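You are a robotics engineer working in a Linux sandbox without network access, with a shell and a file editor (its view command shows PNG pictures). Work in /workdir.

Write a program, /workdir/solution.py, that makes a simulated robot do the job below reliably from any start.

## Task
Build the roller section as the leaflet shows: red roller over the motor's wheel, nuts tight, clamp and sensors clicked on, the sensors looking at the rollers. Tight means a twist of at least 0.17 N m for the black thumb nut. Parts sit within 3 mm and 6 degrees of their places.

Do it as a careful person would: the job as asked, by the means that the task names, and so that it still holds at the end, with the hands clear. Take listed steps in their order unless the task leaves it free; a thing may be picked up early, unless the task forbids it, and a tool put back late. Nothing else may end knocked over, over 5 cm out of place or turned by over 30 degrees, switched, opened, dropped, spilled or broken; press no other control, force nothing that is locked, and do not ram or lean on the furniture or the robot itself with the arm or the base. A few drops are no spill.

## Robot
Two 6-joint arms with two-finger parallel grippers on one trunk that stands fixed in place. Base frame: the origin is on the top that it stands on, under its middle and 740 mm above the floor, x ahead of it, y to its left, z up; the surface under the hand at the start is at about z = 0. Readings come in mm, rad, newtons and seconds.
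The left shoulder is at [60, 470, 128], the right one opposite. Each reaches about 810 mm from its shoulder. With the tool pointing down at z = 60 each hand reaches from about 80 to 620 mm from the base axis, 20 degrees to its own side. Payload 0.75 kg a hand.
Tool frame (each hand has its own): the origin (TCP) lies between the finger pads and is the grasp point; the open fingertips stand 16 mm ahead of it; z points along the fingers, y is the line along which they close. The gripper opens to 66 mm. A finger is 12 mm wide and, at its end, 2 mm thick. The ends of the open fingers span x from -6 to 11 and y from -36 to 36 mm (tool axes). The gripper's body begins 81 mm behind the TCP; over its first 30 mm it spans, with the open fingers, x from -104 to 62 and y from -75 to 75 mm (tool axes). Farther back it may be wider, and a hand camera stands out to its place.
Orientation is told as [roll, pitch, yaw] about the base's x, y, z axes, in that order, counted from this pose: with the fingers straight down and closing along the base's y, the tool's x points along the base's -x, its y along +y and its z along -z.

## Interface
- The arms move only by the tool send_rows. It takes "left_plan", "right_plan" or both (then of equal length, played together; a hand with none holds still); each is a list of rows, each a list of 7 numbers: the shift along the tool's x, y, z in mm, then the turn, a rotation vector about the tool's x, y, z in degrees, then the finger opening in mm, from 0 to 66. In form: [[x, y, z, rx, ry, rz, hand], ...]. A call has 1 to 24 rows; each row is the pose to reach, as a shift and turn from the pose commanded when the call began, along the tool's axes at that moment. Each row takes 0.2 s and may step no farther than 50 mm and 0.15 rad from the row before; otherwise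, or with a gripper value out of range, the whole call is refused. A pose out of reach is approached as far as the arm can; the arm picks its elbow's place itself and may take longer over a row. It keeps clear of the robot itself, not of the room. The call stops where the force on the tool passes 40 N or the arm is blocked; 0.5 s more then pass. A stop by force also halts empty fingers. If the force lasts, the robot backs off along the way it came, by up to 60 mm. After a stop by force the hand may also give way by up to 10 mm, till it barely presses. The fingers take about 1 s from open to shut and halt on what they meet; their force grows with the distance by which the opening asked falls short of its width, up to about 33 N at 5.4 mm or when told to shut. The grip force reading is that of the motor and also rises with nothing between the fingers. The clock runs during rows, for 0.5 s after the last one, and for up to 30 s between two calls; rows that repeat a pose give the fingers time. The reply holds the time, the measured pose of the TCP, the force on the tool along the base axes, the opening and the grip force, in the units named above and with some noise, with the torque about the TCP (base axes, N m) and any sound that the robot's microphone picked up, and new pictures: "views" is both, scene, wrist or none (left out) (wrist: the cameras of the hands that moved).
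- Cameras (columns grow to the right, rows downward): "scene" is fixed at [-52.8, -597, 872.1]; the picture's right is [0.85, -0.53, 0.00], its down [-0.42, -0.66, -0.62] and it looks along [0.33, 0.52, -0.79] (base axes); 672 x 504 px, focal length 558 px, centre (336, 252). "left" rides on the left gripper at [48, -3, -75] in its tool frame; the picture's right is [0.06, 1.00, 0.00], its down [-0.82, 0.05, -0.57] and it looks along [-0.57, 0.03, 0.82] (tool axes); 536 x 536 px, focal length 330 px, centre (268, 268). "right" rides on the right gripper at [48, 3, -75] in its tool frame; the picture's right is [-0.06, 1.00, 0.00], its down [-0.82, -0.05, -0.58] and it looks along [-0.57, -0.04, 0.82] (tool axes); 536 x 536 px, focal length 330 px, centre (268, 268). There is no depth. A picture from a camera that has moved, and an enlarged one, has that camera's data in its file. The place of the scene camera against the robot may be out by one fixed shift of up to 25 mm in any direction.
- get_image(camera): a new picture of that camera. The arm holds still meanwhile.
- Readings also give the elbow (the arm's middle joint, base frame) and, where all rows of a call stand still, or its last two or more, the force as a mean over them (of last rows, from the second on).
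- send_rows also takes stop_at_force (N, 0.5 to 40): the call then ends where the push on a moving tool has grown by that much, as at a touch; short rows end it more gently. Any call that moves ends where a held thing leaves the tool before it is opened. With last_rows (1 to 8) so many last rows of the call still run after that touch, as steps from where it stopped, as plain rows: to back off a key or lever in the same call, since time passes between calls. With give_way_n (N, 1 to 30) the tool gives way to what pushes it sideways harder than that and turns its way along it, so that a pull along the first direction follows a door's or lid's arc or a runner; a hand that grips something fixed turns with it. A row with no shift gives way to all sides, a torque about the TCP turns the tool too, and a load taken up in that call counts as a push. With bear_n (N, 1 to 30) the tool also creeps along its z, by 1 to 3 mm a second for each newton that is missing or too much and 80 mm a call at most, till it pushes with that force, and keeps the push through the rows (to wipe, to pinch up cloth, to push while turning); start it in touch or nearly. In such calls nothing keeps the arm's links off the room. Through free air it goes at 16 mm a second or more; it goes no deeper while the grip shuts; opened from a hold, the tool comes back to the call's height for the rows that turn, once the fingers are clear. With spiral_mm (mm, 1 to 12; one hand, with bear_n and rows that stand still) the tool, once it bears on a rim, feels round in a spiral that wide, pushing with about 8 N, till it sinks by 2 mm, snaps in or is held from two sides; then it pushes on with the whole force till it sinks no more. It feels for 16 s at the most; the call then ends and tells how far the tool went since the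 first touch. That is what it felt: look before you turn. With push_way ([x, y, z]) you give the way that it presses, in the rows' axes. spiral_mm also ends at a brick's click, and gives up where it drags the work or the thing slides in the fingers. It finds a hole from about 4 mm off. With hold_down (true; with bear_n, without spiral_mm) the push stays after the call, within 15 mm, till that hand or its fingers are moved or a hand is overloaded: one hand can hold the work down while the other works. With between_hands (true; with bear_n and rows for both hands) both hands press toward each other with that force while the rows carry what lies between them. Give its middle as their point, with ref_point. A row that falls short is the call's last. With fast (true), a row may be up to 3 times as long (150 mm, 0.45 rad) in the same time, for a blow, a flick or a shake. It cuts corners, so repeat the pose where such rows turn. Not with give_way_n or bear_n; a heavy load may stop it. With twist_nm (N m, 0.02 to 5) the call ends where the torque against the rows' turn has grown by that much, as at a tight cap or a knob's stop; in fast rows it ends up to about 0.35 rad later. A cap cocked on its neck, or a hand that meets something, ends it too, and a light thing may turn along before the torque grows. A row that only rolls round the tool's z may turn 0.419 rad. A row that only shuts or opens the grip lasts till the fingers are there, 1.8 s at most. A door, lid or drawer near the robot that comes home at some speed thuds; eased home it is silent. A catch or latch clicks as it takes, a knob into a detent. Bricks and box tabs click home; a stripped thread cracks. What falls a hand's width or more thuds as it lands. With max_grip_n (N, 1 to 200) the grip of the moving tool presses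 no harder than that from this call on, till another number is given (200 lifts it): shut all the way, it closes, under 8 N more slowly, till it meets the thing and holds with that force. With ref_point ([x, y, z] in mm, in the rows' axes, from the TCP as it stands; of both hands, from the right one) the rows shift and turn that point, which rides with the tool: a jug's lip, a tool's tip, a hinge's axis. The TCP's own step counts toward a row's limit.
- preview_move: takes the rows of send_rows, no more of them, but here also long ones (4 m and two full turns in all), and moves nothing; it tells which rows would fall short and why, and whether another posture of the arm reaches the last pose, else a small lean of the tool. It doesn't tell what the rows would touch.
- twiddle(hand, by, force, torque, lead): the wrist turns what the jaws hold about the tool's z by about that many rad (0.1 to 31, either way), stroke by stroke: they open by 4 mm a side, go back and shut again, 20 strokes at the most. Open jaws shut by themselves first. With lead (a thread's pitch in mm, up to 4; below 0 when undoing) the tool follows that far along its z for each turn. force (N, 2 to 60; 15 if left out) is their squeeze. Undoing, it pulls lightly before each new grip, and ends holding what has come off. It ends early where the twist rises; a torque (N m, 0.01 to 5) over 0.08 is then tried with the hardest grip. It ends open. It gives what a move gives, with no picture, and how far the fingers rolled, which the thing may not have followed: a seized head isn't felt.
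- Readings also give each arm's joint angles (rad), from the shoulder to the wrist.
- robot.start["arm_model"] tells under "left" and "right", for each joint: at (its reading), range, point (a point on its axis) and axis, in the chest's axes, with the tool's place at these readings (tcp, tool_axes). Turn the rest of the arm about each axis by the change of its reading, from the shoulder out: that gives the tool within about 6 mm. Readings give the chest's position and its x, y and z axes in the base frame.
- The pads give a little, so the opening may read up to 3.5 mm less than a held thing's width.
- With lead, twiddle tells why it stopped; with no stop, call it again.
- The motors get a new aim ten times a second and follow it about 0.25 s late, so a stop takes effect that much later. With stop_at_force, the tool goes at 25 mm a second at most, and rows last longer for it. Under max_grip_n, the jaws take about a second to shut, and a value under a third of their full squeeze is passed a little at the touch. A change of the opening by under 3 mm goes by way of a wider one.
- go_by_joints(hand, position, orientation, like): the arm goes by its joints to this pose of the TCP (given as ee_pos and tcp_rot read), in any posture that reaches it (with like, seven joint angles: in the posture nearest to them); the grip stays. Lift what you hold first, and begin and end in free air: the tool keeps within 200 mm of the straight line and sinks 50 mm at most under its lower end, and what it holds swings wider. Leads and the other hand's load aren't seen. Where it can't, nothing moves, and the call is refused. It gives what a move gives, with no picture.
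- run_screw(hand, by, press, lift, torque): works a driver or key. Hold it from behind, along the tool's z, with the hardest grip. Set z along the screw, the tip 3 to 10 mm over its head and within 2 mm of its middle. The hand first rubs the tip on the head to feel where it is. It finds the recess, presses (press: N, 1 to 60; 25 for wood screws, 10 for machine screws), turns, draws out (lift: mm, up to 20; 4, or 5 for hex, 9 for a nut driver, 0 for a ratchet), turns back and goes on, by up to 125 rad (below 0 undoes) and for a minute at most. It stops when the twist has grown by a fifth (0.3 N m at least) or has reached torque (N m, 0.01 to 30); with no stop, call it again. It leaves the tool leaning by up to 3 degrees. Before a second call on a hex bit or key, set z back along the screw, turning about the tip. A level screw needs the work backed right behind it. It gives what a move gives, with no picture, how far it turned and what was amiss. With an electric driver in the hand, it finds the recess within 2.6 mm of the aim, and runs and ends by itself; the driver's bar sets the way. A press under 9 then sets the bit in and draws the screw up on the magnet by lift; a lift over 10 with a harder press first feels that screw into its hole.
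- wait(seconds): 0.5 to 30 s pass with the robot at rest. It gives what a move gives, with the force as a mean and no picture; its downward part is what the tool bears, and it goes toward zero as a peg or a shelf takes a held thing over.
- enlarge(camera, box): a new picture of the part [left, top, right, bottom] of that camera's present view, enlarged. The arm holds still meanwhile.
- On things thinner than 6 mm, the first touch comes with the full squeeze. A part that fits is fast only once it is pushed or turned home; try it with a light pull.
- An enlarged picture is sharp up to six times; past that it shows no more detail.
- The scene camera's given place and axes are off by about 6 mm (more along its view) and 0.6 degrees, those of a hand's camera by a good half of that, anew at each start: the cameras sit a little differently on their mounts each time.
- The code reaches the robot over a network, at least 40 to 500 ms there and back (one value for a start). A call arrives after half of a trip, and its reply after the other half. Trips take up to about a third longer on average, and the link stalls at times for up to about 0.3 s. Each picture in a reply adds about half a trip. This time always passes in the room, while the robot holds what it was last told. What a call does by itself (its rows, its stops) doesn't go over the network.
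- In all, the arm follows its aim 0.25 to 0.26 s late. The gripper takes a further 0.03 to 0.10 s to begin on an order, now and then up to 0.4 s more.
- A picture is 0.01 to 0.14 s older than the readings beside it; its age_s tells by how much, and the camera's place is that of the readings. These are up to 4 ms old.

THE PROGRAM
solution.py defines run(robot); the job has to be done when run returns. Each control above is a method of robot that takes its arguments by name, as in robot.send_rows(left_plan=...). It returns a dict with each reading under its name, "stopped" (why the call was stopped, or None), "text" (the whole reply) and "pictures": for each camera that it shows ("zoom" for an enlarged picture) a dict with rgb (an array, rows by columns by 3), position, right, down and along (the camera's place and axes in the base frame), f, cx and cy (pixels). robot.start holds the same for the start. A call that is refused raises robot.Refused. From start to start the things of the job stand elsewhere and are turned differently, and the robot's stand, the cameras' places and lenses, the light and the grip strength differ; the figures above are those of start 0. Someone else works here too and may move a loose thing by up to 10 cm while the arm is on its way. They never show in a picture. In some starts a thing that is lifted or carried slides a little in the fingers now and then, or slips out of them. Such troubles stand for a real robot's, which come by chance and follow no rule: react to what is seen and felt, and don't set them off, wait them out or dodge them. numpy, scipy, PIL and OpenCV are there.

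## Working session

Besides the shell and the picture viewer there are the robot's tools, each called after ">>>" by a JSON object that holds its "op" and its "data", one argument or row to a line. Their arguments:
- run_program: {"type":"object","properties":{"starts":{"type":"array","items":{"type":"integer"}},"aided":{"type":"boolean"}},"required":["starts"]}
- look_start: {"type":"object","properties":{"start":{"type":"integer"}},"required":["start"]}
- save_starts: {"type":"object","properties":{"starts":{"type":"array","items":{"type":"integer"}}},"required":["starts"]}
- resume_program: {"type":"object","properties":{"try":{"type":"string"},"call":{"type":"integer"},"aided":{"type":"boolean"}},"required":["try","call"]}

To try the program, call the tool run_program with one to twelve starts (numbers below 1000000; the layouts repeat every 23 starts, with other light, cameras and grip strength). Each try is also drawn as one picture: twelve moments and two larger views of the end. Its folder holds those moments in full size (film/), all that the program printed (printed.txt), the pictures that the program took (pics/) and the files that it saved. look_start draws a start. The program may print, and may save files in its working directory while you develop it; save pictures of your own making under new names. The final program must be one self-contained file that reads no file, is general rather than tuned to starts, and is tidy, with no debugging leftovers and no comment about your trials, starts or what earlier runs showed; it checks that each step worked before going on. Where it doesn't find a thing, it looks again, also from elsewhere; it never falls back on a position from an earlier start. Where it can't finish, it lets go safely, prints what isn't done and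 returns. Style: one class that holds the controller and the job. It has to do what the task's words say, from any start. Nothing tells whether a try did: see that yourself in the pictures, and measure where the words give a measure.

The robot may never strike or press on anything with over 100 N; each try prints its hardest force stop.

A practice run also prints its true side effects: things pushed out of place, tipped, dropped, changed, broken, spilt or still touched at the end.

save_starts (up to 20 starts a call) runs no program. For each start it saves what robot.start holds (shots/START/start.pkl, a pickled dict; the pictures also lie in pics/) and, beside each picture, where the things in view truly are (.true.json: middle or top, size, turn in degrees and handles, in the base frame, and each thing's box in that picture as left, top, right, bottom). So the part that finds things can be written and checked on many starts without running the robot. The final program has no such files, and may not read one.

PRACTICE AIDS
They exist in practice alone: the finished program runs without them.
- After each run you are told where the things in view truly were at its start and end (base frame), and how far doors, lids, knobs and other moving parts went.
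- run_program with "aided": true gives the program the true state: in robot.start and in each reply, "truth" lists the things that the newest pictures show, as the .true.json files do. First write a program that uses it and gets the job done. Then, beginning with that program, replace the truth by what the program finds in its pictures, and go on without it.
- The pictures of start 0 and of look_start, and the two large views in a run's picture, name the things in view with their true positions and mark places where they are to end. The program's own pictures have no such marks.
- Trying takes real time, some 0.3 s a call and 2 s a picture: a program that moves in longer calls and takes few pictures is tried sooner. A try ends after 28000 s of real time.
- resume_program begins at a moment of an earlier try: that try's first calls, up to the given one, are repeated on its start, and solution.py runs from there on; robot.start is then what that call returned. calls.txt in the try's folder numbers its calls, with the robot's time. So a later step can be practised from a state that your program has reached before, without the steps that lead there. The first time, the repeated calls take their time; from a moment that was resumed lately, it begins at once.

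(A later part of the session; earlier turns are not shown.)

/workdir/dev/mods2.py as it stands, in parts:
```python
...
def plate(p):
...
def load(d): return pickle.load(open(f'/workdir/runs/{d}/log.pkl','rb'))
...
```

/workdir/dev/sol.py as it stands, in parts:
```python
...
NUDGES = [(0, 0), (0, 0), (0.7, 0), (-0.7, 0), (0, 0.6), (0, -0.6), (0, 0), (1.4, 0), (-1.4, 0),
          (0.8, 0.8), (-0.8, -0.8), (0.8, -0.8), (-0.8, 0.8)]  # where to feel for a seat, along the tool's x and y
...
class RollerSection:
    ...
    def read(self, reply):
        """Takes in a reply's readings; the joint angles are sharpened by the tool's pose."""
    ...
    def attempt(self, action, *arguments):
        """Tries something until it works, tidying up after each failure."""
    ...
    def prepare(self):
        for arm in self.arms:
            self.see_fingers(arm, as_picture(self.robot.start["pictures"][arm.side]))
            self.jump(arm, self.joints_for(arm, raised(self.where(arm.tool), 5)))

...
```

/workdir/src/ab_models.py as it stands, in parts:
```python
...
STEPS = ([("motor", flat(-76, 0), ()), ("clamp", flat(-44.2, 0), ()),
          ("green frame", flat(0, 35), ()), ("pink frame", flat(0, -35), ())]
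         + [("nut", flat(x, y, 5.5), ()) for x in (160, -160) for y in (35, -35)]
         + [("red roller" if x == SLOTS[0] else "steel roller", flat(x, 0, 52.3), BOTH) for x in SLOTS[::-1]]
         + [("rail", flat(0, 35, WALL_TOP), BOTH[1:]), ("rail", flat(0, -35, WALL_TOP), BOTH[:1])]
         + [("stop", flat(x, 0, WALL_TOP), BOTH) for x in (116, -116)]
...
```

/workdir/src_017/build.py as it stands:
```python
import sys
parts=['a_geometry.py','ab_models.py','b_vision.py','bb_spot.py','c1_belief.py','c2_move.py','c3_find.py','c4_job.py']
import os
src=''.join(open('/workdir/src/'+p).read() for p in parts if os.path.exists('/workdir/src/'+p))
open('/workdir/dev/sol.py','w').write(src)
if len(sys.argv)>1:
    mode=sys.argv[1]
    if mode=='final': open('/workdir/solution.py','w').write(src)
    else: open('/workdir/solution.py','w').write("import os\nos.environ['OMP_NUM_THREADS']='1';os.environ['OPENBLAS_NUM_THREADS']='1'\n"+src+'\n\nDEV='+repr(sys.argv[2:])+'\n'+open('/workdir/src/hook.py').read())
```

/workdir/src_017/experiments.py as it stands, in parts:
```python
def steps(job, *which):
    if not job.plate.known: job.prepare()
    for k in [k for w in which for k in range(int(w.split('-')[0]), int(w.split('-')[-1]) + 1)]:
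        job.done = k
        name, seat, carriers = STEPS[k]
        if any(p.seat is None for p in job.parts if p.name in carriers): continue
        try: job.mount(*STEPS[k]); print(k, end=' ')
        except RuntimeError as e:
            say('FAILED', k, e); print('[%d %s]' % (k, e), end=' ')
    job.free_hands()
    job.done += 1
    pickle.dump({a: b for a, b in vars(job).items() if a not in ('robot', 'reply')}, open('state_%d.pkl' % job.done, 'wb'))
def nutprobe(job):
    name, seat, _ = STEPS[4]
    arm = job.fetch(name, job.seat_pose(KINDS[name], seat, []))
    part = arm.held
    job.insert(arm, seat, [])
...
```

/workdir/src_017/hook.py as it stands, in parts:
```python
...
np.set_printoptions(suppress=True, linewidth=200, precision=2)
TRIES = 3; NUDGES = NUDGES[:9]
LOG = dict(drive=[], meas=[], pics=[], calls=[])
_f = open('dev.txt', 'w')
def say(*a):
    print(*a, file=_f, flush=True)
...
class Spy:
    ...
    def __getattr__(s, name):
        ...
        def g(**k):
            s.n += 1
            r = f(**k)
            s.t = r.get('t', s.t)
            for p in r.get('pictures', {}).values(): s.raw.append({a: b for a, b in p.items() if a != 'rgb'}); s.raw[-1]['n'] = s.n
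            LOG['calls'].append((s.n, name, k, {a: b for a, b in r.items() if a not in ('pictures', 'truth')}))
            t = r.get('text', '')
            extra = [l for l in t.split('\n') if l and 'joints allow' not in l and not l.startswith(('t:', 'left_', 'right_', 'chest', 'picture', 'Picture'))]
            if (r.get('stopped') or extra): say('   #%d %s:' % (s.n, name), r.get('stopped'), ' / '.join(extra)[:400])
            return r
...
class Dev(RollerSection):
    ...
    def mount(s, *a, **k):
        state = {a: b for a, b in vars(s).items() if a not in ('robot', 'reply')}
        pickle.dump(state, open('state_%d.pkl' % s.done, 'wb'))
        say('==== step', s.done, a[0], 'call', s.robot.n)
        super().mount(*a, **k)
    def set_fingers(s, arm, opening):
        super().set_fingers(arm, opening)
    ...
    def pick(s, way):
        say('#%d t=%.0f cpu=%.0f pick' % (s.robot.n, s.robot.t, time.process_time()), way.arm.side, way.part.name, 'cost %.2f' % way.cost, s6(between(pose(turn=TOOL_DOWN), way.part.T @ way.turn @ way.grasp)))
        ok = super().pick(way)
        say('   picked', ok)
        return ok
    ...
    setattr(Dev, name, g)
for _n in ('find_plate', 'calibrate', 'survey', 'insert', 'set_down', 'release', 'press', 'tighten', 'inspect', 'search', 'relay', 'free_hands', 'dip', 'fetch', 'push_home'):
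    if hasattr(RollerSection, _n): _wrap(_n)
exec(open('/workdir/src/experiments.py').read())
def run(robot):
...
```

```bash
cd /workdir/src; cat c3_find.py; cat c4_job.py
```

```text
    # ------------------------------------------------------------ finding things
    def see_fingers(self, arm, picture):
        """The fingers' edges tell where the camera sits on the hand."""
        return self.observe(arm, picture, arm.tool, 0.65)

    def find_plate(self):
        arm = self.arms[0]
        for at in ((300, 30, 0), (300, 130, 0), (300, -40, 0), (200, 30, 0), (400, 100, 0)):
            if not self.view(arm, np.array(at, float), 330, -10):
                continue
            picture = self.look(arm)
            for T in spot(picture, self.where(arm.camera), self.scene(arm), PLATE)[:3]:
                self.restart(self.plate, None, T, spread((60, 60, 0.1), (0.02, 0.02, 10)))
                if self.observe(arm, picture, self.plate, 0.75, spread(8, 3)):
                    self.plate.known = True
                    return
        raise RuntimeError("the plate wasn't found")

    def calibrate(self, arm):
        """Looks at the plate from several sides, which shows the arm's errors."""
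        good = 0
        for along, distance, yaw, pitch, lean in ((40, 300, 10, 0, 0), (90, 210, 25, -5, -15), (110, 190, 0, 15, 10),
                                                  (60, 200, 90, 0, 0), (80, 230, 120, -20, 0), (90, 190, -60, 0, 0),
                                                  (130, 170, -90, 0, 15), (20, 170, 10, 0, -15)):
            at = put(self.where(self.plate), (-arm.sign * along, 0, 0))
            if self.view(arm, at, distance, -arm.sign * yaw, (pitch, pitch - 10, pitch + 10), arm.sign * lean):
                picture = self.look(arm)
                if good in (0, 4):
                    self.see_fingers(arm, picture)
                good += self.observe(arm, picture, self.plate, 0.7)
        if good < 4:
            raise RuntimeError(f"the {arm.side} camera doesn't make out the plate")

    def lay(self, part, T):
        """Takes a part to lie loose at about this pose."""
        self.restart(part, None, T, level_spread(T, (4, 4, 0.3), (0.2, 0.2, 5)))
        part.known = True

    def in_sight(self, arm, picture, part):
        T = self.relative(part, arm.camera)[0]
        return in_sight(picture, part.kind.model, T, self.scene(arm, part))

    def taken(self, kind, T):
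        """Whether a part of this kind at this pose would be where a known one is."""
        points = put(T, kind.model.rows[::10, :3])
        return any((clearance(part.kind.model.solids, put(inv(self.where(part)), points)) < 3).mean() > 0.25
                   for part in self.parts if part.known)

    def notice(self, arm, picture, names):
        """Adds the parts of these kinds that a picture shows and that aren't known yet."""
        camera = self.where(arm.camera)
        for name in names:
            kind, missing = KINDS[name], [part for part in self.parts if part.name == name and not part.known]
            beside = [red.T @ cradle for red in self.loose("red roller") for cradle in CRADLES if name == "steel roller"]
            for T in beside + spot(picture, camera, self.scene(arm), kind) if missing else []:
                if missing and not self.taken(kind, T):
                    part = missing[-1]
                    self.lay(part, T)
                    found = self.measure(arm, picture, part) if self.in_sight(arm, picture, part) > 0.75 else None
                    part.known = bool(found) and found.support > 0.64 and found.count > 8
                    if part.known:
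                        self.lay(missing.pop(), camera @ found.T)

    def review(self, arm, picture):
        """Forgets the loose parts that a picture should show from near by but doesn't, and looks for them."""
        for part in self.loose():
            if self.relative(part, arm.camera)[0][2, 3] < 230 and self.in_sight(arm, picture, part) > 0.75:
                self.lay(part, part.T)
                part.known = self.observe(arm, picture, part, 0.5)
        self.notice(arm, picture, KINDS)

    def face(self, arm, picture, part):
        """Of the two ways round that a part may lie, takes the one that the picture bears out better."""
        lies, supports = [part.T, part.T @ turned(z=180)], []
        for T in lies:
            self.lay(part, T)
            supports.append(self.measure(arm, picture, part).support)
        self.lay(part, lies[np.argmax(supports)])

    def search(self, names, places):
        """Looks at one place after the other, until all parts of these kinds are known."""
        for x, y, yaw in places:
            if all(part.known for part in self.parts if part.name in names):
                break
            arm = self.arms[int(y < 0)]
            if self.view(arm, np.array([x, y, 0.0]), 320, -arm.sign * yaw):
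                self.notice(arm, self.look(arm), names)

    def survey(self):
        for sign in (-1, 1):
            self.search(KINDS, [(x, sign * y, yaw) for x, y, yaw in PLACES[:4]])
        self.search(KINDS, [(x, sign * y, yaw) for sign in (1, -1) for x, y, yaw in PLACES[4:]])


    # ------------------------------------------------------------ choosing a way
    def obstacles(self, near, but):
        """The solids that a hand at this point has to keep off."""
        placed = [(node, self.where(node)) for node in self.things() if node is not but]
        solids = [moved(s, T) for node, T in placed if length(T[:2, 3] - near[:2]) < 300 for s in node.kind.model.solids]
        return KEEP_OFF[1:] + [s for s in solids if length(np.clip(near, s.corners.min(0), s.corners.max(0)) - near) < 110]

    def effort(self, arm, T, kind, width, obstacles):
        """How awkward it is to have the tool at this pose, and above it; infinite if it can't be."""
        tilt = np.degrees(np.arccos(np.clip(-T[2, 2], -1, 1)))
        high = raised(T, max(45, 75 + np.ptp(kind.model.corners[:, 2]) - T[2, 3]))
        if tilt > 37 or length(put(high, (0, 0, -200)) - arm.chain.point[SHOULDER]) > 640:
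            return np.inf
        q = self.reaches(arm, T)
        if q is None or self.reaches(arm, high, 0.4) is None:
            return np.inf
        room = clearance(obstacles, put(T, hand_points(width + PLAY))).min()
        cramped = 4 * np.exp(-room / 5) + 4 * np.exp(-self.foot_gap(arm, q, width + PLAY) / 8)
        return tilt / 20 + 0.2 * q[ROLL] ** 2 + 8 * max(0, 1.25 - q[ELBOW]) ** 2 + cramped

    def ways(self, parts, seat):
        """Ways for one hand to take one of these loose parts to a seat, the best first."""
        kind, ways, taking = parts[0].kind, [], {}
        around = [self.obstacles(part.T[:3, 3], part) for part in parts]
        there = self.obstacles(seat[:3, 3], parts[0])
        for arm, grasp in itertools.product(self.arms, kind.grasps):
            placing = self.effort(arm, seat @ grasp.T, kind, grasp.width, there)
            for (k, part), turn in itertools.product(enumerate(parts), kind.turns) if placing < np.inf else []:
                T = part.T @ turn @ grasp.T
                key = (arm.side, k, grasp.width, *T.round(2).ravel())
                if key not in taking:
                    level = abs(T[2, 1]) < 0.1 or len(kind.rests) == 1
                    taking[key] = self.effort(arm, T, kind, grasp.width, around[k]) if level else np.inf
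                if taking[key] < np.inf:
                    ways.append(Bag(cost=placing + taking[key], arm=arm, part=part, turn=turn, grasp=grasp, spot=None))
        return sorted(ways, key=lambda way: way.cost)

    def relays(self, parts, seat):
        """Ways to put one of these parts down in front of the plate, where a hand can take it on to its seat."""
        kind, found = parts[0].kind, []
        size = length(kind.model.corners[:, :2]).max()
        spots = [np.array([x, y, 8.0]) for y in (0, 30, -30, 60, -60) for x in (165, 135, 195)]
        room = lambda at: min(35, clearance(self.obstacles(at, None), at[None])[0] - size)
        for at in sorted(spots, key=lambda at: -room(at)):
            for yaw in range(-90, -90 + kind.period, 30):
                spot = flat(*at[:2], kind.rests[-1], yaw)
                if clearance(self.obstacles(at, None), put(spot, kind.model.rows[::10, :3])).min() > 10:
                    for onward in self.ways([Bag(kind=kind, T=spot)], seat)[:1]:
                        for way in self.ways(parts, spot)[:1]:
                            way.cost, way.spot = way.cost + onward.cost + 4, spot
                            found.append(way)
            if found:
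                break
        return found

    def choose(self, parts, seat):
        ways = self.ways(parts, seat)[:1]
        if not ways or ways[0].cost > 8:
            ways += self.relays(parts, seat)
        if not ways:
            raise RuntimeError(f"the {parts[0].name} is out of reach")
        return min(ways, key=lambda way: way.cost)

    # ------------------------------------------------------------ handling parts
    def pick(self, way):
        """Grips a loose part and lifts it a little. False if it no longer lies where it was seen."""
        arm, part, grasp = way.arm, way.part, way.grasp
        kind, seen = part.kind, part.T @ way.turn
        self.lay(part, seen)
        goal = lambda height: raised(self.where(part) @ grasp.T, height)
        top = put(seen, kind.model.corners)[:, 2].max() - put(goal(0), FINGERTIP)[2]
        arm.opening = WIDE
        self.travel(arm, goal(top + 35))
        picture = self.look(arm)
        if kind.period == 360:
            self.face(arm, picture, part)
        self.review(arm, picture)
        part.known = part.known and self.observe(arm, picture, part, 0.5)
        if not part.known or (np.abs(between(seen, part.T)) > (20, 20, 20, 0.3, 0.3, 0.3)).any():
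            return False
        arm.opening = min(WIDE, grasp.width + PLAY)
        for height in (top + 5, 0):
            self.move(arm, goal(height), pace=15)
            if not self.observe(arm, self.look(arm), part, 0.45):
                self.move(arm, goal(top + 35), pace=15)
                return False
        self.servo(arm, goal(0), tolerance=0.7)
        arm.held, arm.grasp = part, grasp
        if not self.over_plate(part):
            part.home = part.T
        self.set_fingers(arm, 0)
        if not self.grips(arm):
            raise RuntimeError(f"the {part.name} isn't gripped as it should be")
        self.loosen(part, level_spread(part.T, (1.5, 1.5, 0.1), (0.3, 0.3, 2)))
        self.observe(arm, self.look(arm), part, 0.4)
        self.attach(part, arm.tool)
        self.loosen(part, self.in_fingers(part, GRIP))
        for T in self.way_out(arm, self.where(part)):
            self.move(arm, T, pace=10)
        return True

    def way_out(self, arm, T):
        """Tool poses that draw the held part, lying at T, out from under the edge of the arm's foot."""
        tool = T @ inv(arm.held.T)
        near = length(put(T, arm.held.kind.model.corners)[:, :2] - arm.foot[:2]).min()
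        along = unit(tool[:3, 0] * (1, 1, 0))
        out = along * np.sign(along @ (tool[:3, 3] - arm.foot)) * min(30, 145 - near)
        return [raised(tool, 8), pose(out) @ raised(tool, 9)] if near < 140 else []

    def grips(self, arm):
        return arm.opening == 0 and -4.5 < arm.width - arm.grasp.width < 2.5

    def over_plate(self, part):
        x, y, z = put(inv(self.plate.T), self.where(part)[:3, 3])
        return abs(x) < 185 and -60 < y < 80 and z > -5

    @staticmethod
    def in_fingers(part, cov):
        """A covariance that is told in the tool's axes, in those of the held part."""
        carry = adjoint(inv(part.T))
        return carry @ cov @ carry.T

    def track(self, arm, picture):
        """Measures how the held part sits in the fingers; a long slide takes more than one round."""
        return any(self.follow(arm, picture, arm.held, self.in_fingers(arm.held, SLIP)) > least for least in (0.6, 0.5, 0.42))

    def sight(self, arm, guides):
        """Looks at the held part and at what it goes onto."""
        picture = self.look(arm)
        if not any([self.observe(arm, picture, node) for node in [self.plate] + guides]):
            raise RuntimeError("the plate can't be made out")
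        if not self.track(arm, picture):
            raise RuntimeError(f"the {arm.held.name} can't be made out in the fingers")

    def seat_pose(self, kind, seat, guides):
        """Where a seat is in the base frame, given how the frames that carry it have come to sit."""
        pegs = put(seat, kind.pegs)
        if guides:
            nearest = [min(guides, key=lambda frame: abs(frame.seat[1, 3] - peg[1])) for peg in pegs]
            shifts = np.array([put(frame.T @ inv(frame.seat), peg) - peg for frame, peg in zip(nearest, pegs)])
            span = pegs[1] - pegs[0]
            yaw = np.degrees(np.cross(span, shifts[1] - shifts[0])[2] / (span @ span))
            seat = seat @ flat(*shifts.mean(0)[:2], 0, yaw)
        return self.where(self.plate) @ seat

    def insert(self, arm, seat, guides):
        """Lines the held part up over its seat and dips it, here and there if need be, till it goes in."""
        part, kind = arm.held, arm.held.kind
        aside = 4 * np.sign(seat[1, 3]) * ("frame" in part.name)
        goal = lambda height, y=0.0: self.seat_pose(kind, seat, guides) @ pose((0, y, height)) @ inv(part.T)
        heights = lambda: put(inv(self.seat_pose(kind, seat, guides)) @ self.where(part), kind.pegs)[:, 2]
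        self.travel(arm, goal(kind.rim + 26, aside))
        self.sight(arm, guides)
        if self.has_slid(arm):
            raise RuntimeError(f"the {part.name} has slid too far in the fingers")
        self.move(arm, goal(kind.rim + GAP + 2, aside), pace=12)
        for nudge in NUDGES:
            for _ in range(2):
                for _ in range(4):
                    if heights().min() < kind.rim + 1.5:
                        self.dip(arm, heights().min() - kind.rim - GAP - 0.5)
                self.sight(arm, guides)
                target = flat(*goal(0)[:2, :2] @ nudge) @ goal(kind.rim)
                far = length(between(self.where(arm.tool), target)[:2]) > 2
                self.servo(arm, target, put(part.T, kind.pegs), 0.35, GAP)
                if not far:
                    break
            for _ in range(2):
                if heights().mean() > kind.rim - 3:
                    self.dip(arm, heights().mean() - kind.rim + 4.5)
            self.touched(arm)
            self.sight(arm, guides)
            if heights().max() < kind.rim - 1.7:
                if part.name == "nut" or self.push_home(arm, goal(0), guides, heights):
                    return
                self.move(arm, goal(kind.rim + GAP + 1), pace=5, free=False)
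            self.touched(arm)
        raise RuntimeError(f"the {part.name} doesn't go onto its seat")

    def has_slid(self, arm):
        """Whether the held part sits so far off its grasp that it had better be gripped anew."""
        off = six(inv(arm.held.T @ arm.grasp.T))
        return length(off[:3]) > 6 or length(off[3:]) > np.radians(5 if arm.held.name == "nut" else 12)

    def touched(self, arm):
        """A touch may have bent the arm and shifted the held part a little."""
        self.loosen(arm.tool, SLACK / 4)
        self.loosen(arm.held, self.in_fingers(arm.held, SLIP / 400))

    def push_home(self, arm, goal, guides, heights):
        """Lowers a part that has entered its seat and presses it. True if it is down and, where it should, has clicked."""
        self.clicked = False
        self.move(arm, goal, pace=5, free=False)
        for force in (18, 28) if arm.held.kind.click else (6,):
            self.press(arm, force)
            if self.clicked:
                break
        self.touched(arm)
        self.sight(arm, guides)
        return self.clicked if arm.held.kind.click else heights().max() < 1.7

    def tighten(self, arm, part):
        """Runs a nut down its stud, stroke by stroke as the frame leaves room, till it takes the twist."""
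        start = self.where(self.plate) @ part.seat @ flat(0, 0, 0.5, np.degrees(STROKE / 2)) @ arm.grasp.T
        for _ in range(45):
            self.set_fingers(arm, arm.grasp.width + 8)
            self.roll(arm, between(start, self.where(arm.tool))[5])
            if length(between(start, self.where(arm.tool))[:3] * (1, 1, 0.7)) > 1.3:
                self.move(arm, start)
            self.set_fingers(arm, 0)
            if not self.grips(arm):
                break
            if self.roll(arm, 0.06) > TIGHT or self.roll(arm, STROKE - 0.06, 2) > TIGHT and self.roll(arm, 0.06) > TIGHT:
                return
        raise RuntimeError("the nut doesn't get tight")

    def release(self, arm):
        """Opens the fingers and lifts them clear of the part."""
        arm.held = None
        self.set_fingers(arm, min(WIDE, arm.grasp.width + PLAY - 2))
        self.move(arm, raised(self.where(arm.tool), 30), pace=10)

    def set_down(self, arm, spot):
        """Puts the held part on the table."""
        part = arm.held
        goal = lambda height: raised(spot, height) @ inv(part.T)
        self.travel(arm, raised((self.way_out(arm, spot) or [goal(9)])[-1], 16))
        self.track(arm, self.look(arm))
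        self.move(arm, *self.way_out(arm, spot)[::-1], goal(-1), pace=5, free=False)
        self.lay(part, flat(*self.where(part)[:2, 3], spot[2, 3], yaw_of(self.where(part))))
        self.release(arm)

    def inspect(self, arm, part):
        """Checks that a part sits in its place, if in doubt from more sides. If it doesn't, it counts as loose."""
        corners = part.kind.model.corners * ((0, 0, 1) if part.name == "nut" else 1)
        levers = length(np.cross(part.kind.model.corners[:, None], np.eye(3))).max(0)
        play = spread(0.6, np.degrees(0.5 / levers) + (0, 0, 10 * (part.name == "nut")))
        at, yaw = put(self.plate.T, part.seat[:3, 3]), yaw_of(self.where(arm.tool) @ pose(turn=TOOL_DOWN))
        arm.opening = WIDE
        self.move(arm, raised(self.where(arm.tool), 25))
        for swing in (None, 45, -45):
            if swing is None or self.view(arm, at, 190, wrap(yaw, 180) + swing):
                picture = self.look(arm)
                self.observe(arm, picture, self.plate)
                self.restart(part, self.plate, part.seat, play)
                seen = self.follow(arm, picture, part, 25 * play) > 0.5
                if seen and np.abs(put(part.T, corners) - put(part.seat, corners)).max() < 2.2:
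                    return
        part.seat, part.known = None, seen
        self.attach(part, None)
        raise RuntimeError(f"the {part.name} doesn't sit right")

    def fetch(self, name, seat):
        """Gets a part of this kind into a hand that can take it to the seat, if need be by way of the table."""
        for _ in range(8):
            for part in self.parts:
                if part.name == name and not part.known and part.T[0, 3]:
                    self.search([name], [(*part.T[:2, 3], yaw) for yaw in (0, 60)])
            if not self.loose(name):
                self.search([name], [(x, sign * y, yaw) for sign in (-1, 1) for x, y, yaw in PLACES])
            if not self.loose(name):
                raise RuntimeError(f"no {name} is found")
            way = self.choose([part for part in self.loose(name) if self.over_plate(part)] or self.loose(name), seat)
            if self.pick(way):
                if way.spot is None:
                    return way.arm
                self.set_down(way.arm, way.spot)
        raise RuntimeError(f"the {name} can't be picked up")

    def recover(self):
        """After a failure: puts back what a hand still holds, or notes where it has lost it."""
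        for arm in self.arms:
            part = arm.held
            if part and not (self.grips(arm) and part.parent is arm.tool):
                self.attach(part, None)
                part.seat, part.known = None, False
                self.release(arm)
            if not arm.parked:
                self.start_afresh(arm, 25)
            if arm.held:
                self.set_down(arm, part.home)

    def mount(self, name, seat, carriers):
        """One step of the leaflet."""
        guides = [part for part in self.parts if part.name in carriers]
        arm = self.fetch(name, self.seat_pose(KINDS[name], seat, guides))
        part = arm.held
        self.insert(arm, seat, guides)
        if name == "nut":
            self.press(arm, 4)
            self.roll(arm, STROKE / 2, 2)
        self.attach(part, self.plate)
        part.seat = seat
        if name == "nut":
            self.tighten(arm, part)
            part.seat = seat @ turned(z=yaw_of(inv(self.plate.T) @ self.where(arm.tool)))
        self.release(arm)
        if part.kind.click and not self.clicked:
            part.seat = None
            self.attach(part, None)
            raise RuntimeError(f"the {name} has come loose")
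        self.inspect(arm, part)

    def attempt(self, action, *arguments):
        """Tries something until it works, tidying up after each failure."""
        for count in range(TRIES):
            try:
                if count:
                    self.recover()
                return action(*arguments)
            except (RuntimeError, self.robot.Refused) as trouble:
                if count == TRIES - 1:
                    raise RuntimeError(trouble) from None

    def prepare(self):
        for arm in self.arms:
            self.see_fingers(arm, as_picture(self.robot.start["pictures"][arm.side]))
            self.jump(arm, self.joints_for(arm, raised(self.where(arm.tool), 5)))

    def withdraw(self):
        for arm in self.arms:
            self.park(arm)

    def build(self):
        try:
            self.prepare()
            self.attempt(self.find_plate)
            for arm in self.arms:
                self.attempt(self.calibrate, arm)
            self.attempt(self.survey)
            for name, seat, carriers in STEPS:
                self.attempt(self.mount, name, seat, carriers)
                self.done += 1
            print("The roller section is built.")
        except RuntimeError as trouble:
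            print(f"Stopped, as {trouble}. Not mounted:", ", ".join(name for name, _, _ in STEPS[self.done:]))
            with contextlib.suppress(RuntimeError):
                self.attempt(self.recover)
        with contextlib.suppress(RuntimeError):
            self.attempt(self.withdraw)


def run(robot):
    RollerSection(robot).build()
```

```bash
cd /workdir/src; cp hook.py hook_old.py; cp experiments.py experiments_old.py
python - <<'EOF'
s=open('hook.py').read()
s=s.replace("TRIES = 3; NUDGES = NUDGES[:9]\n","")
s=s.replace("extra = [l for l in t.split('\\n') if l and 'joints allow' not in l and","extra = [l for l in t.split('\\n') if l and 'joints allow' not in l and 'stops so far' not in l and")
s=s.replace("way.part.T @ way.turn @ way.grasp)))","way.part.T @ way.turn @ way.grasp.T)), 'w', way.grasp.width, 'at', way.part.T[:3, 3], 'RELAY' if way.spot is not None else '')")
s=s.replace("""        pickle.dump(state, open('state_%d.pkl' % s.done, 'wb'))
        say('==== step', s.done, a[0], 'call', s.robot.n)
""","""        first = not os.path.exists('state_%d.pkl' % s.done)
        if first: pickle.dump(state, open('state_%d.pkl' % s.done, 'wb'))
        say('==== step' if first else '==== again', s.done, a[0], 'call', s.robot.n)
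""")
s=s.replace("('find_plate', 'calibrate', 'survey', 'insert', 'set_down', 'release', 'press', 'tighten', 'inspect', 'search', 'relay', 'free_hands', 'dip', 'fetch', 'push_home')","('find_plate', 'calibrate', 'survey', 'insert', 'set_down', 'release', 'press', 'tighten', 'inspect', 'search', 'relays', 'recover', 'start_afresh', 'dip', 'fetch', 'push_home', 'withdraw')")
s=s.replace("""        super().mount(*a, **k)
""","""        try: super().mount(*a, **k)
        except Exception as e:
            say('  !!! mount', type(e).__name__, e); print('[%d %s]' % (s.done, e)); raise
""")
open('hook.py','w').write(s)
open('experiments.py','w').write('''def steps(job, *which):
    if not job.plate.known:
        job.prepare(); job.attempt(job.find_plate)
        for arm in job.arms: job.attempt(job.calibrate, arm)
        job.attempt(job.survey)
    for k in [k for w in which for k in range(int(w.split('-')[0]), int(w.split('-')[-1]) + 1)]:
        job.done = k
        name, seat, carriers = STEPS[k]
        if any(p.seat is None for p in job.parts if p.name in carriers): continue
        try: job.attempt(job.mount, *STEPS[k]); print(k, end=' ')
        except RuntimeError as e:
            say('FAILED', k, e); print('[%d FAILED]' % k, end=' '); job.attempt(job.recover)
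    job.attempt(job.withdraw)
    job.done += 1
    pickle.dump({a: b for a, b in vars(job).items() if a not in ('robot', 'reply')}, open('state_%d.pkl' % job.done, 'wb'))
''')
EOF
cat hook.py | sed -n 1,30p; python build.py dev steps 0-19; cd ../dev; cat st.py; cat tools.py; cat v.py; ls ../runs | tail -20; grep -h "heard" ../runs/017_start12/dev.txt | head
```

```text
import pickle, time, traceback, sys, copy
from PIL import Image
np.set_printoptions(suppress=True, linewidth=200, precision=2)
LOG = dict(drive=[], meas=[], pics=[], calls=[])
_f = open('dev.txt', 'w')
def say(*a):
    print(*a, file=_f, flush=True)
def s6(v): return '[' + ' '.join('%.2f' % x for x in v[:3]) + ' | ' + ' '.join('%.2f' % x for x in np.degrees(v[3:])) + ']'
class Spy:
    def __init__(s, robot): s._r = robot; s.start = robot.start; s.Refused = robot.Refused; s.n = 0; s.t = 0; s.raw = []
    def __getattr__(s, name):
        f = getattr(s._r, name)
        def g(**k):
            s.n += 1
            r = f(**k)
            s.t = r.get('t', s.t)
            for p in r.get('pictures', {}).values(): s.raw.append({a: b for a, b in p.items() if a != 'rgb'}); s.raw[-1]['n'] = s.n
            LOG['calls'].append((s.n, name, k, {a: b for a, b in r.items() if a not in ('pictures', 'truth')}))
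            t = r.get('text', '')
            extra = [l for l in t.split('\n') if l and 'joints allow' not in l and 'stops so far' not in l and not l.startswith(('t:', 'left_', 'right_', 'chest', 'picture', 'Picture'))]
            if (r.get('stopped') or extra): say('   #%d %s:' % (s.n, name), r.get('stopped'), ' / '.join(extra)[:400])
            return r
        return g
class Dev(RollerSection):
    def look(s, arm):
        p = super().look(arm)
        p.n = s.robot.n
        return p
    def measure(s, arm, pictures, node, *a, **k):
        f = super().measure(arm, pictures, node, *a, **k)
"""per step: calls, insertion attempts (servo count), errors"""
import re,sys,glob
for d in sorted(glob.glob('/workdir/runs/%s*'%sys.argv[1])):
    t=open(d+'/dev.txt').read(); parts=re.split(r'==== step ',t)[1:]; out=[]
    for p in parts:
        k=p.split()[0]; ins=p.split(' insert ')[1:]
        tries=[len(re.findall(r'servo[^\n]*\n#\d+ t=\d+ cpu=\d+ dip \w+ \d',i.split(' pick ')[0])) for i in ins]
        out.append('%s:%s%s%s'%(k,'+'.join(map(str,tries)),'R'*len(re.findall(r' set_down ',p)),'!'*p.count('!!')))
    m=re.search(r'calls (\d+) t ([\d.]+)',t)
    print(d.split('/')[-1],' '.join(out),m.groups() if m else '')
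    if len(sys.argv)>2:
        for p in parts:
            for l in p.split('\n'):
                if '!!' in l or 'reach' in l or 'stopped' in l or 'Traceback' in l or 'thud' in l or 'pop' in l: print('     ',p.split()[0],l.strip()[:150])
import os; os.environ['OMP_NUM_THREADS']='1'; os.environ['OPENBLAS_NUM_THREADS']='1'
from sol import *
import pickle,time,glob,json,sys
from PIL import Image, ImageDraw
np.set_printoptions(suppress=True,linewidth=200,precision=2)
def overlay(pic,items,others=(),scale=1,rot=True,text=None):
    im=Image.fromarray(np.clip(pic.soft,0,255).astype(np.uint8)).resize(tuple(int(x) for x in pic.size*scale),Image.BICUBIC); d=ImageDraw.Draw(im)
    for k,(m,T) in enumerate(items):
        e=visible_edges(pic,m,T,list(others)+[it for j,it in enumerate(items) if j!=k],gap=4)
        for u,v in e.uv*scale: d.rectangle([u-.5,v-.5,u+.5,v+.5],fill=[(255,255,0),(0,255,255),(255,128,0)][k%3])
    if rot: im=im.rotate(180)
    if text: ImageDraw.Draw(im).text((3,3),text,fill=(255,255,255))
    return im
def mont(ims,cols,out='/tmp/a.png',size=None):
    if size: ims=[i.resize((size,int(size*i.height/i.width)),Image.LANCZOS) for i in ims]
    w=max(i.width for i in ims);h=max(i.height for i in ims)
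    M=Image.new('RGB',(cols*w,h*((len(ims)+cols-1)//cols)))
    for k,im in enumerate(ims): M.paste(im,((k%cols)*w,(k//cols)*h))
    M.save(out)
def readT(r,h): return pose(r[h+'_ee_pos'],Rotation.from_euler('xyz',r[h+'_tcp_rot']).as_matrix()@TOOL_DOWN)
def start(s): return pickle.load(open(f'/workdir/shots/{s}/start.pkl','rb'))

class Run:
    def __init__(s, name):
        s.dir='/workdir/runs/'+name; s.log=pickle.load(open(s.dir+'/log.pkl','rb'))
        files=sorted(f for f in glob.glob(s.dir+'/pics/*.png') if not os.path.basename(f).startswith('000')); files.sort(key=lambda f:int(os.path.basename(f).split('_')[0]))
        s.raw={r['n']:r for r in s.log['raw']}
        s.files=dict(zip(sorted(s.raw),files)); s.meas=s.log['meas']
        if len(files)!=len(s.raw): print('mismatch',len(files),len(s.raw))
    def pic(s,n):
        r=dict(s.raw[n]); r['rgb']=np.array(Image.open(s.files[n]).convert('RGB')); p=as_picture(r); p.rgb=r['rgb']; return p
    def im(s,n,rot=True):
        im=Image.open(s.files[n]).convert('RGB'); im=im.rotate(180) if rot else im
        ImageDraw.Draw(im).text((3,3),str(n),fill=(255,255,0)); return im
NAMES={'gear motor':'motor','pink side frame':'pink frame','green side frame':'green frame','red drive roller':'red roller','steel roller':'steel roller','guide rail':'rail','end stop':'stop','motor clamp':'clamp','black thumb nut':'nut','end sensor':'sensor'}
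def truth(s):
    T={}
    for f in glob.glob(f'/workdir/shots/{s%23}/pics/*.true.json'):
        for t in json.load(open(f))['things']: T[(t['name'],tuple(t['centre']))]=t
    out=[]
    for t in T.values():
        if t['name'] not in NAMES: continue
        n=NAMES[t['name']]; k=KINDS[n]; c=k.model.corners; mid=(c.min(0)+c.max(0))/2
        out.append((n,flat(t['centre'][0],t['centre'][1],k.rests[0],t['yaw'])@pose((-mid[0],-mid[1],0))))
    return out
def show(r,n,names=None,scale=1,last=True):
    """overlay of accepted (or last) fits in picture n"""
    p=r.pic(n); ms={}
    for m in r.meas:
        if m['n'][0]==n and m['name']!='fingers' and (names is None or m['name'] in names):
            key=(m['name'],tuple((m['guess'][:3,3]/20).round()))
            if m['taken'] or key not in ms or not ms[key]['taken']: ms[key]=m
    ms=list(ms.values())
    if not ms: return r.im(n)
    items=[((PLATE if m['name']=='plate' else KINDS[m['name']]).model,m['T']) for m in ms]
    m=ms[0]; view=inv(m['camera'])
    oth=[(fingers(round(m['width']*2)/2),inv(m['mount']))]+[(KINDS[a].model,view@T) for a,T,mo,me in m['things'] if not any(length((view@T)[:3,3]-x['guess'][:3,3])<12 for x in ms)]
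    return overlay(p,items,oth,scale,text=str(n)+' '+' '.join('%s %.2f'%(m['name'],m['support']) for m in ms))

COLS=[(230,50,50),(40,170,40),(50,80,240),(230,160,0),(170,50,200),(0,180,180),(0,0,0),(130,130,130)]
def plot(series,title='',size=(780,230),ylim=None,dots=False):
    im=Image.new('RGB',size,'white'); d=ImageDraw.Draw(im); W,H=size
    X=np.concatenate([np.asarray(x,float) for x,y in series]); Y=np.concatenate([np.asarray(y,float) for x,y in series])
    x0,x1=X.min(),X.max()+1e-9; y0,y1=ylim or (Y.min(),Y.max()+1e-9)
    fx=lambda x:35+(np.asarray(x)-x0)/(x1-x0)*(W-45); fy=lambda y:H-14-(np.asarray(y)-y0)/(y1-y0)*(H-28)
    for v in np.linspace(y0,y1,5): d.line([35,fy(v),W-10,fy(v)],fill=(215,215,215)); d.text((2,fy(v)-5),'%.3g'%v,fill=0)
    for v in np.linspace(x0,x1,6): d.text((fx(v)-12,H-12),'%.4g'%v,fill=0)
    for k,(x,y) in enumerate(series):
        P=list(zip(fx(x),fy(y)))
        if dots:
            for u,v in P: d.ellipse([u-1,v-1,u+1,v+1],fill=COLS[k%8])
        else: d.line(P,fill=COLS[k%8])
    d.text((40,1),title,fill=0); return im
"""v.py RUN cols scale n n ... [box=l,t,r,b] [raw] [names=a,b]"""
from tools import *
r=Run(sys.argv[1]); cols=int(sys.argv[2]); sc=float(sys.argv[3])
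opt=dict(a.split('=') for a in sys.argv[4:] if '=' in a); ims=[]
for a in sys.argv[4:]:
    if '=' in a: continue
    raw=a.endswith('r'); n=int(a.rstrip('r')); n=min(r.files,key=lambda k:abs(k-n))
    if raw: im=Image.open(r.files[n]).convert('RGB').rotate(180).resize((int(536*sc),)*2,Image.BICUBIC)
    else: im=show(r,n,opt['names'].split(',') if 'names' in opt else None,max(1,int(sc))).resize((int(536*sc),)*2,Image.BICUBIC)
    if 'box' in opt: im=im.crop([int(float(x)*sc) for x in opt['box'].split(',')])
    if 'gain' in opt: im=im.point(lambda v:int(255*(v/255)**float(opt['gain'])))
    ImageDraw.Draw(im).text((3,13),str(n),fill=(255,255,0)); ims.append(im)
mont(ims,cols)
010_start7
010_start9
011_start0
011_start1
012_start0
013_start0
014_start0
014_start2
014_start3
014_start4
015_start2
016_start2
017_start0
017_start11
017_start12
017_start13
017_start3
017_start8
018_start0
019_start12
   #190 send_rows: None heard: snap
   #1477 send_rows: None heard: snap
   #1530 send_rows: None heard: snap
```

```bash
cd /workdir/dev; python - <<'EOF'
import pickle
L=pickle.load(open('/workdir/runs/017_start12/log.pkl','rb'))
for c in L['calls']:
    if c[0] in (189,190,191): print(c[0], {k:v for k,v in c[3].items() if k in('heard','stopped','text')})
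import collections
cnt=collections.Counter()
import glob
for f in glob.glob('/workdir/runs/01[4-9]*/log.pkl'):
    L=pickle.load(open(f,'rb'))
    for c in L['calls']:
        if c[3].get('heard'): cnt[str(c[3]['heard'])]+=1
        if c[3].get('stopped'): cnt['STOP '+str(c[3]['stopped'])[:80]]+=1
print(cnt)
EOF
```

```text
189 {'stopped': None, 'text': "t: 452.1\nleft_ee_pos: [310.3, 89.3, 54.0]\nleft_tcp_rot: [-0.033, 0.072, -1.565]\nleft_ft_force: [1.4, -2.6, -0.8]\nleft_mean force: [1.2, -1.52, -0.41]\nleft_wrist_torque: [0.06, 0.16, 0.04]\nleft_width: 43.3\nleft_finger_force: 32.4\nleft_joint angles: [0.995, 0.487, 0.0, 1.466, -0.012, 1.267, -0.565]\nleft_elbow: [167.8, 307.4, 366.9]\nright_ee_pos: [287.1, -398.9, 193.9]\nright_tcp_rot: [-0.017, -0.012, 0.321]\nright_ft_force: [-0.8, -0.6, -0.3]\nright_mean force: [-1.43, -0.43, 0.04]\nright_wrist_torque: [0.01, -0.04, 0.02]\nright_width: 54.4\nright_finger_force: 0.0\nright_joint angles: [0.318, -0.401, 0.0, 2.086, -0.017, 1.447, -0.002]\nright_elbow: [-0.8, -488.6, 427.6]\nleft joints allow a turn about the tool's z of: [2.443, -3.491]\nchest position: [0.0, -0.0, 127.9]\nchest axes: [[1.0, 0.0, 0.0], [0.0, 1.0, 0.0], [0.0, 0.0, 1.0]]"}
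190 {'stopped': None, 'text': "t: 454.6\nleft_ee_pos: [310.4, 89.1, 51.4]\nleft_tcp_rot: [-0.024, 0.061, -1.566]\nleft_ft_force: [3.2, -7.2, -0.8]\nleft_wrist_torque: [0.3, 0.0, 0.06]\nleft_width: 43.3\nleft_finger_force: 33.0\nleft_joint angles: [0.995, 0.482, 0.0, 1.484, -0.012, 1.241, -0.565]\nleft_elbow: [163.4, 308.7, 368.7]\nright_ee_pos: [287.1, -398.9, 193.9]\nright_tcp_rot: [-0.017, -0.012, 0.321]\nright_ft_force: [-0.6, 0.5, 0.5]\nright_wrist_torque: [0.0, -0.02, 0.01]\nright_width: 54.4\nright_finger_force: 0.1\nright_joint angles: [0.318, -0.401, 0.0, 2.086, -0.017, 1.447, -0.002]\nright_elbow: [-0.8, -488.6, 427.6]\nleft joints allow a turn about the tool's z of: [2.443, -3.491]\nchest position: [0.0, -0.0, 127.9]\nchest axes: [[1.0, 0.0, 0.0], [0.0, 1.0, 0.0], [0.0, 0.0, 1.0]]\nheard: snap", 'heard': 'snap'}
191 {'stopped': None, 'text': "t: 456.9\nleft_ee_pos: [310.4, 89.3, 51.4]\nleft_tcp_rot: [-0.023, 0.06, -1.564]\nleft_ft_force: [4.3, -6.8, 27.1]\nleft_mean force: [4.22, -6.77, 26.73]\nleft_wrist_torque: [0.31, 0.11, 0.09]\nleft_width: 43.3\nleft_finger_force: 33.4\nleft_joint angles: [0.995, 0.48, 0.0, 1.487, -0.014, 1.237, -0.564]\nleft_elbow: [165.7, 309.4, 367.8]\nright_ee_pos: [287.1, -398.9, 193.8]\nright_tcp_rot: [-0.017, -0.012, 0.321]\nright_ft_force: [-0.5, -0.4, -0.4]\nright_mean force: [-0.71, -0.47, 0.15]\nright_wrist_torque: [0.03, -0.01, -0.02]\nright_width: 54.4\nright_finger_force: 0.0\nright_joint angles: [0.318, -0.401, 0.0, 2.086, -0.017, 1.447, -0.002]\nright_elbow: [-0.8, -488.6, 427.6]\nleft joints allow a turn about the tool's z of: [2.443, -3.491]\nchest position: [0.0, -0.0, 127.9]\nchest axes: [[1.0, 0.0, 0.0003], [0.0, 1.0, 0.0001], [-0.0003, -0.0001, 1.0]]"}
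Counter({'snap': 17, 'STOP the grip shut on nothing': 2, 'pop': 1, 'STOP stopped in row 4 (right hand): the force on the tool passed its limit at 40 N (t': 1, 'STOP the arm has no room for the strokes': 1, "STOP stopped in row 14 (right hand): the arm was blocked (arm near the robot's body);": 1})
```

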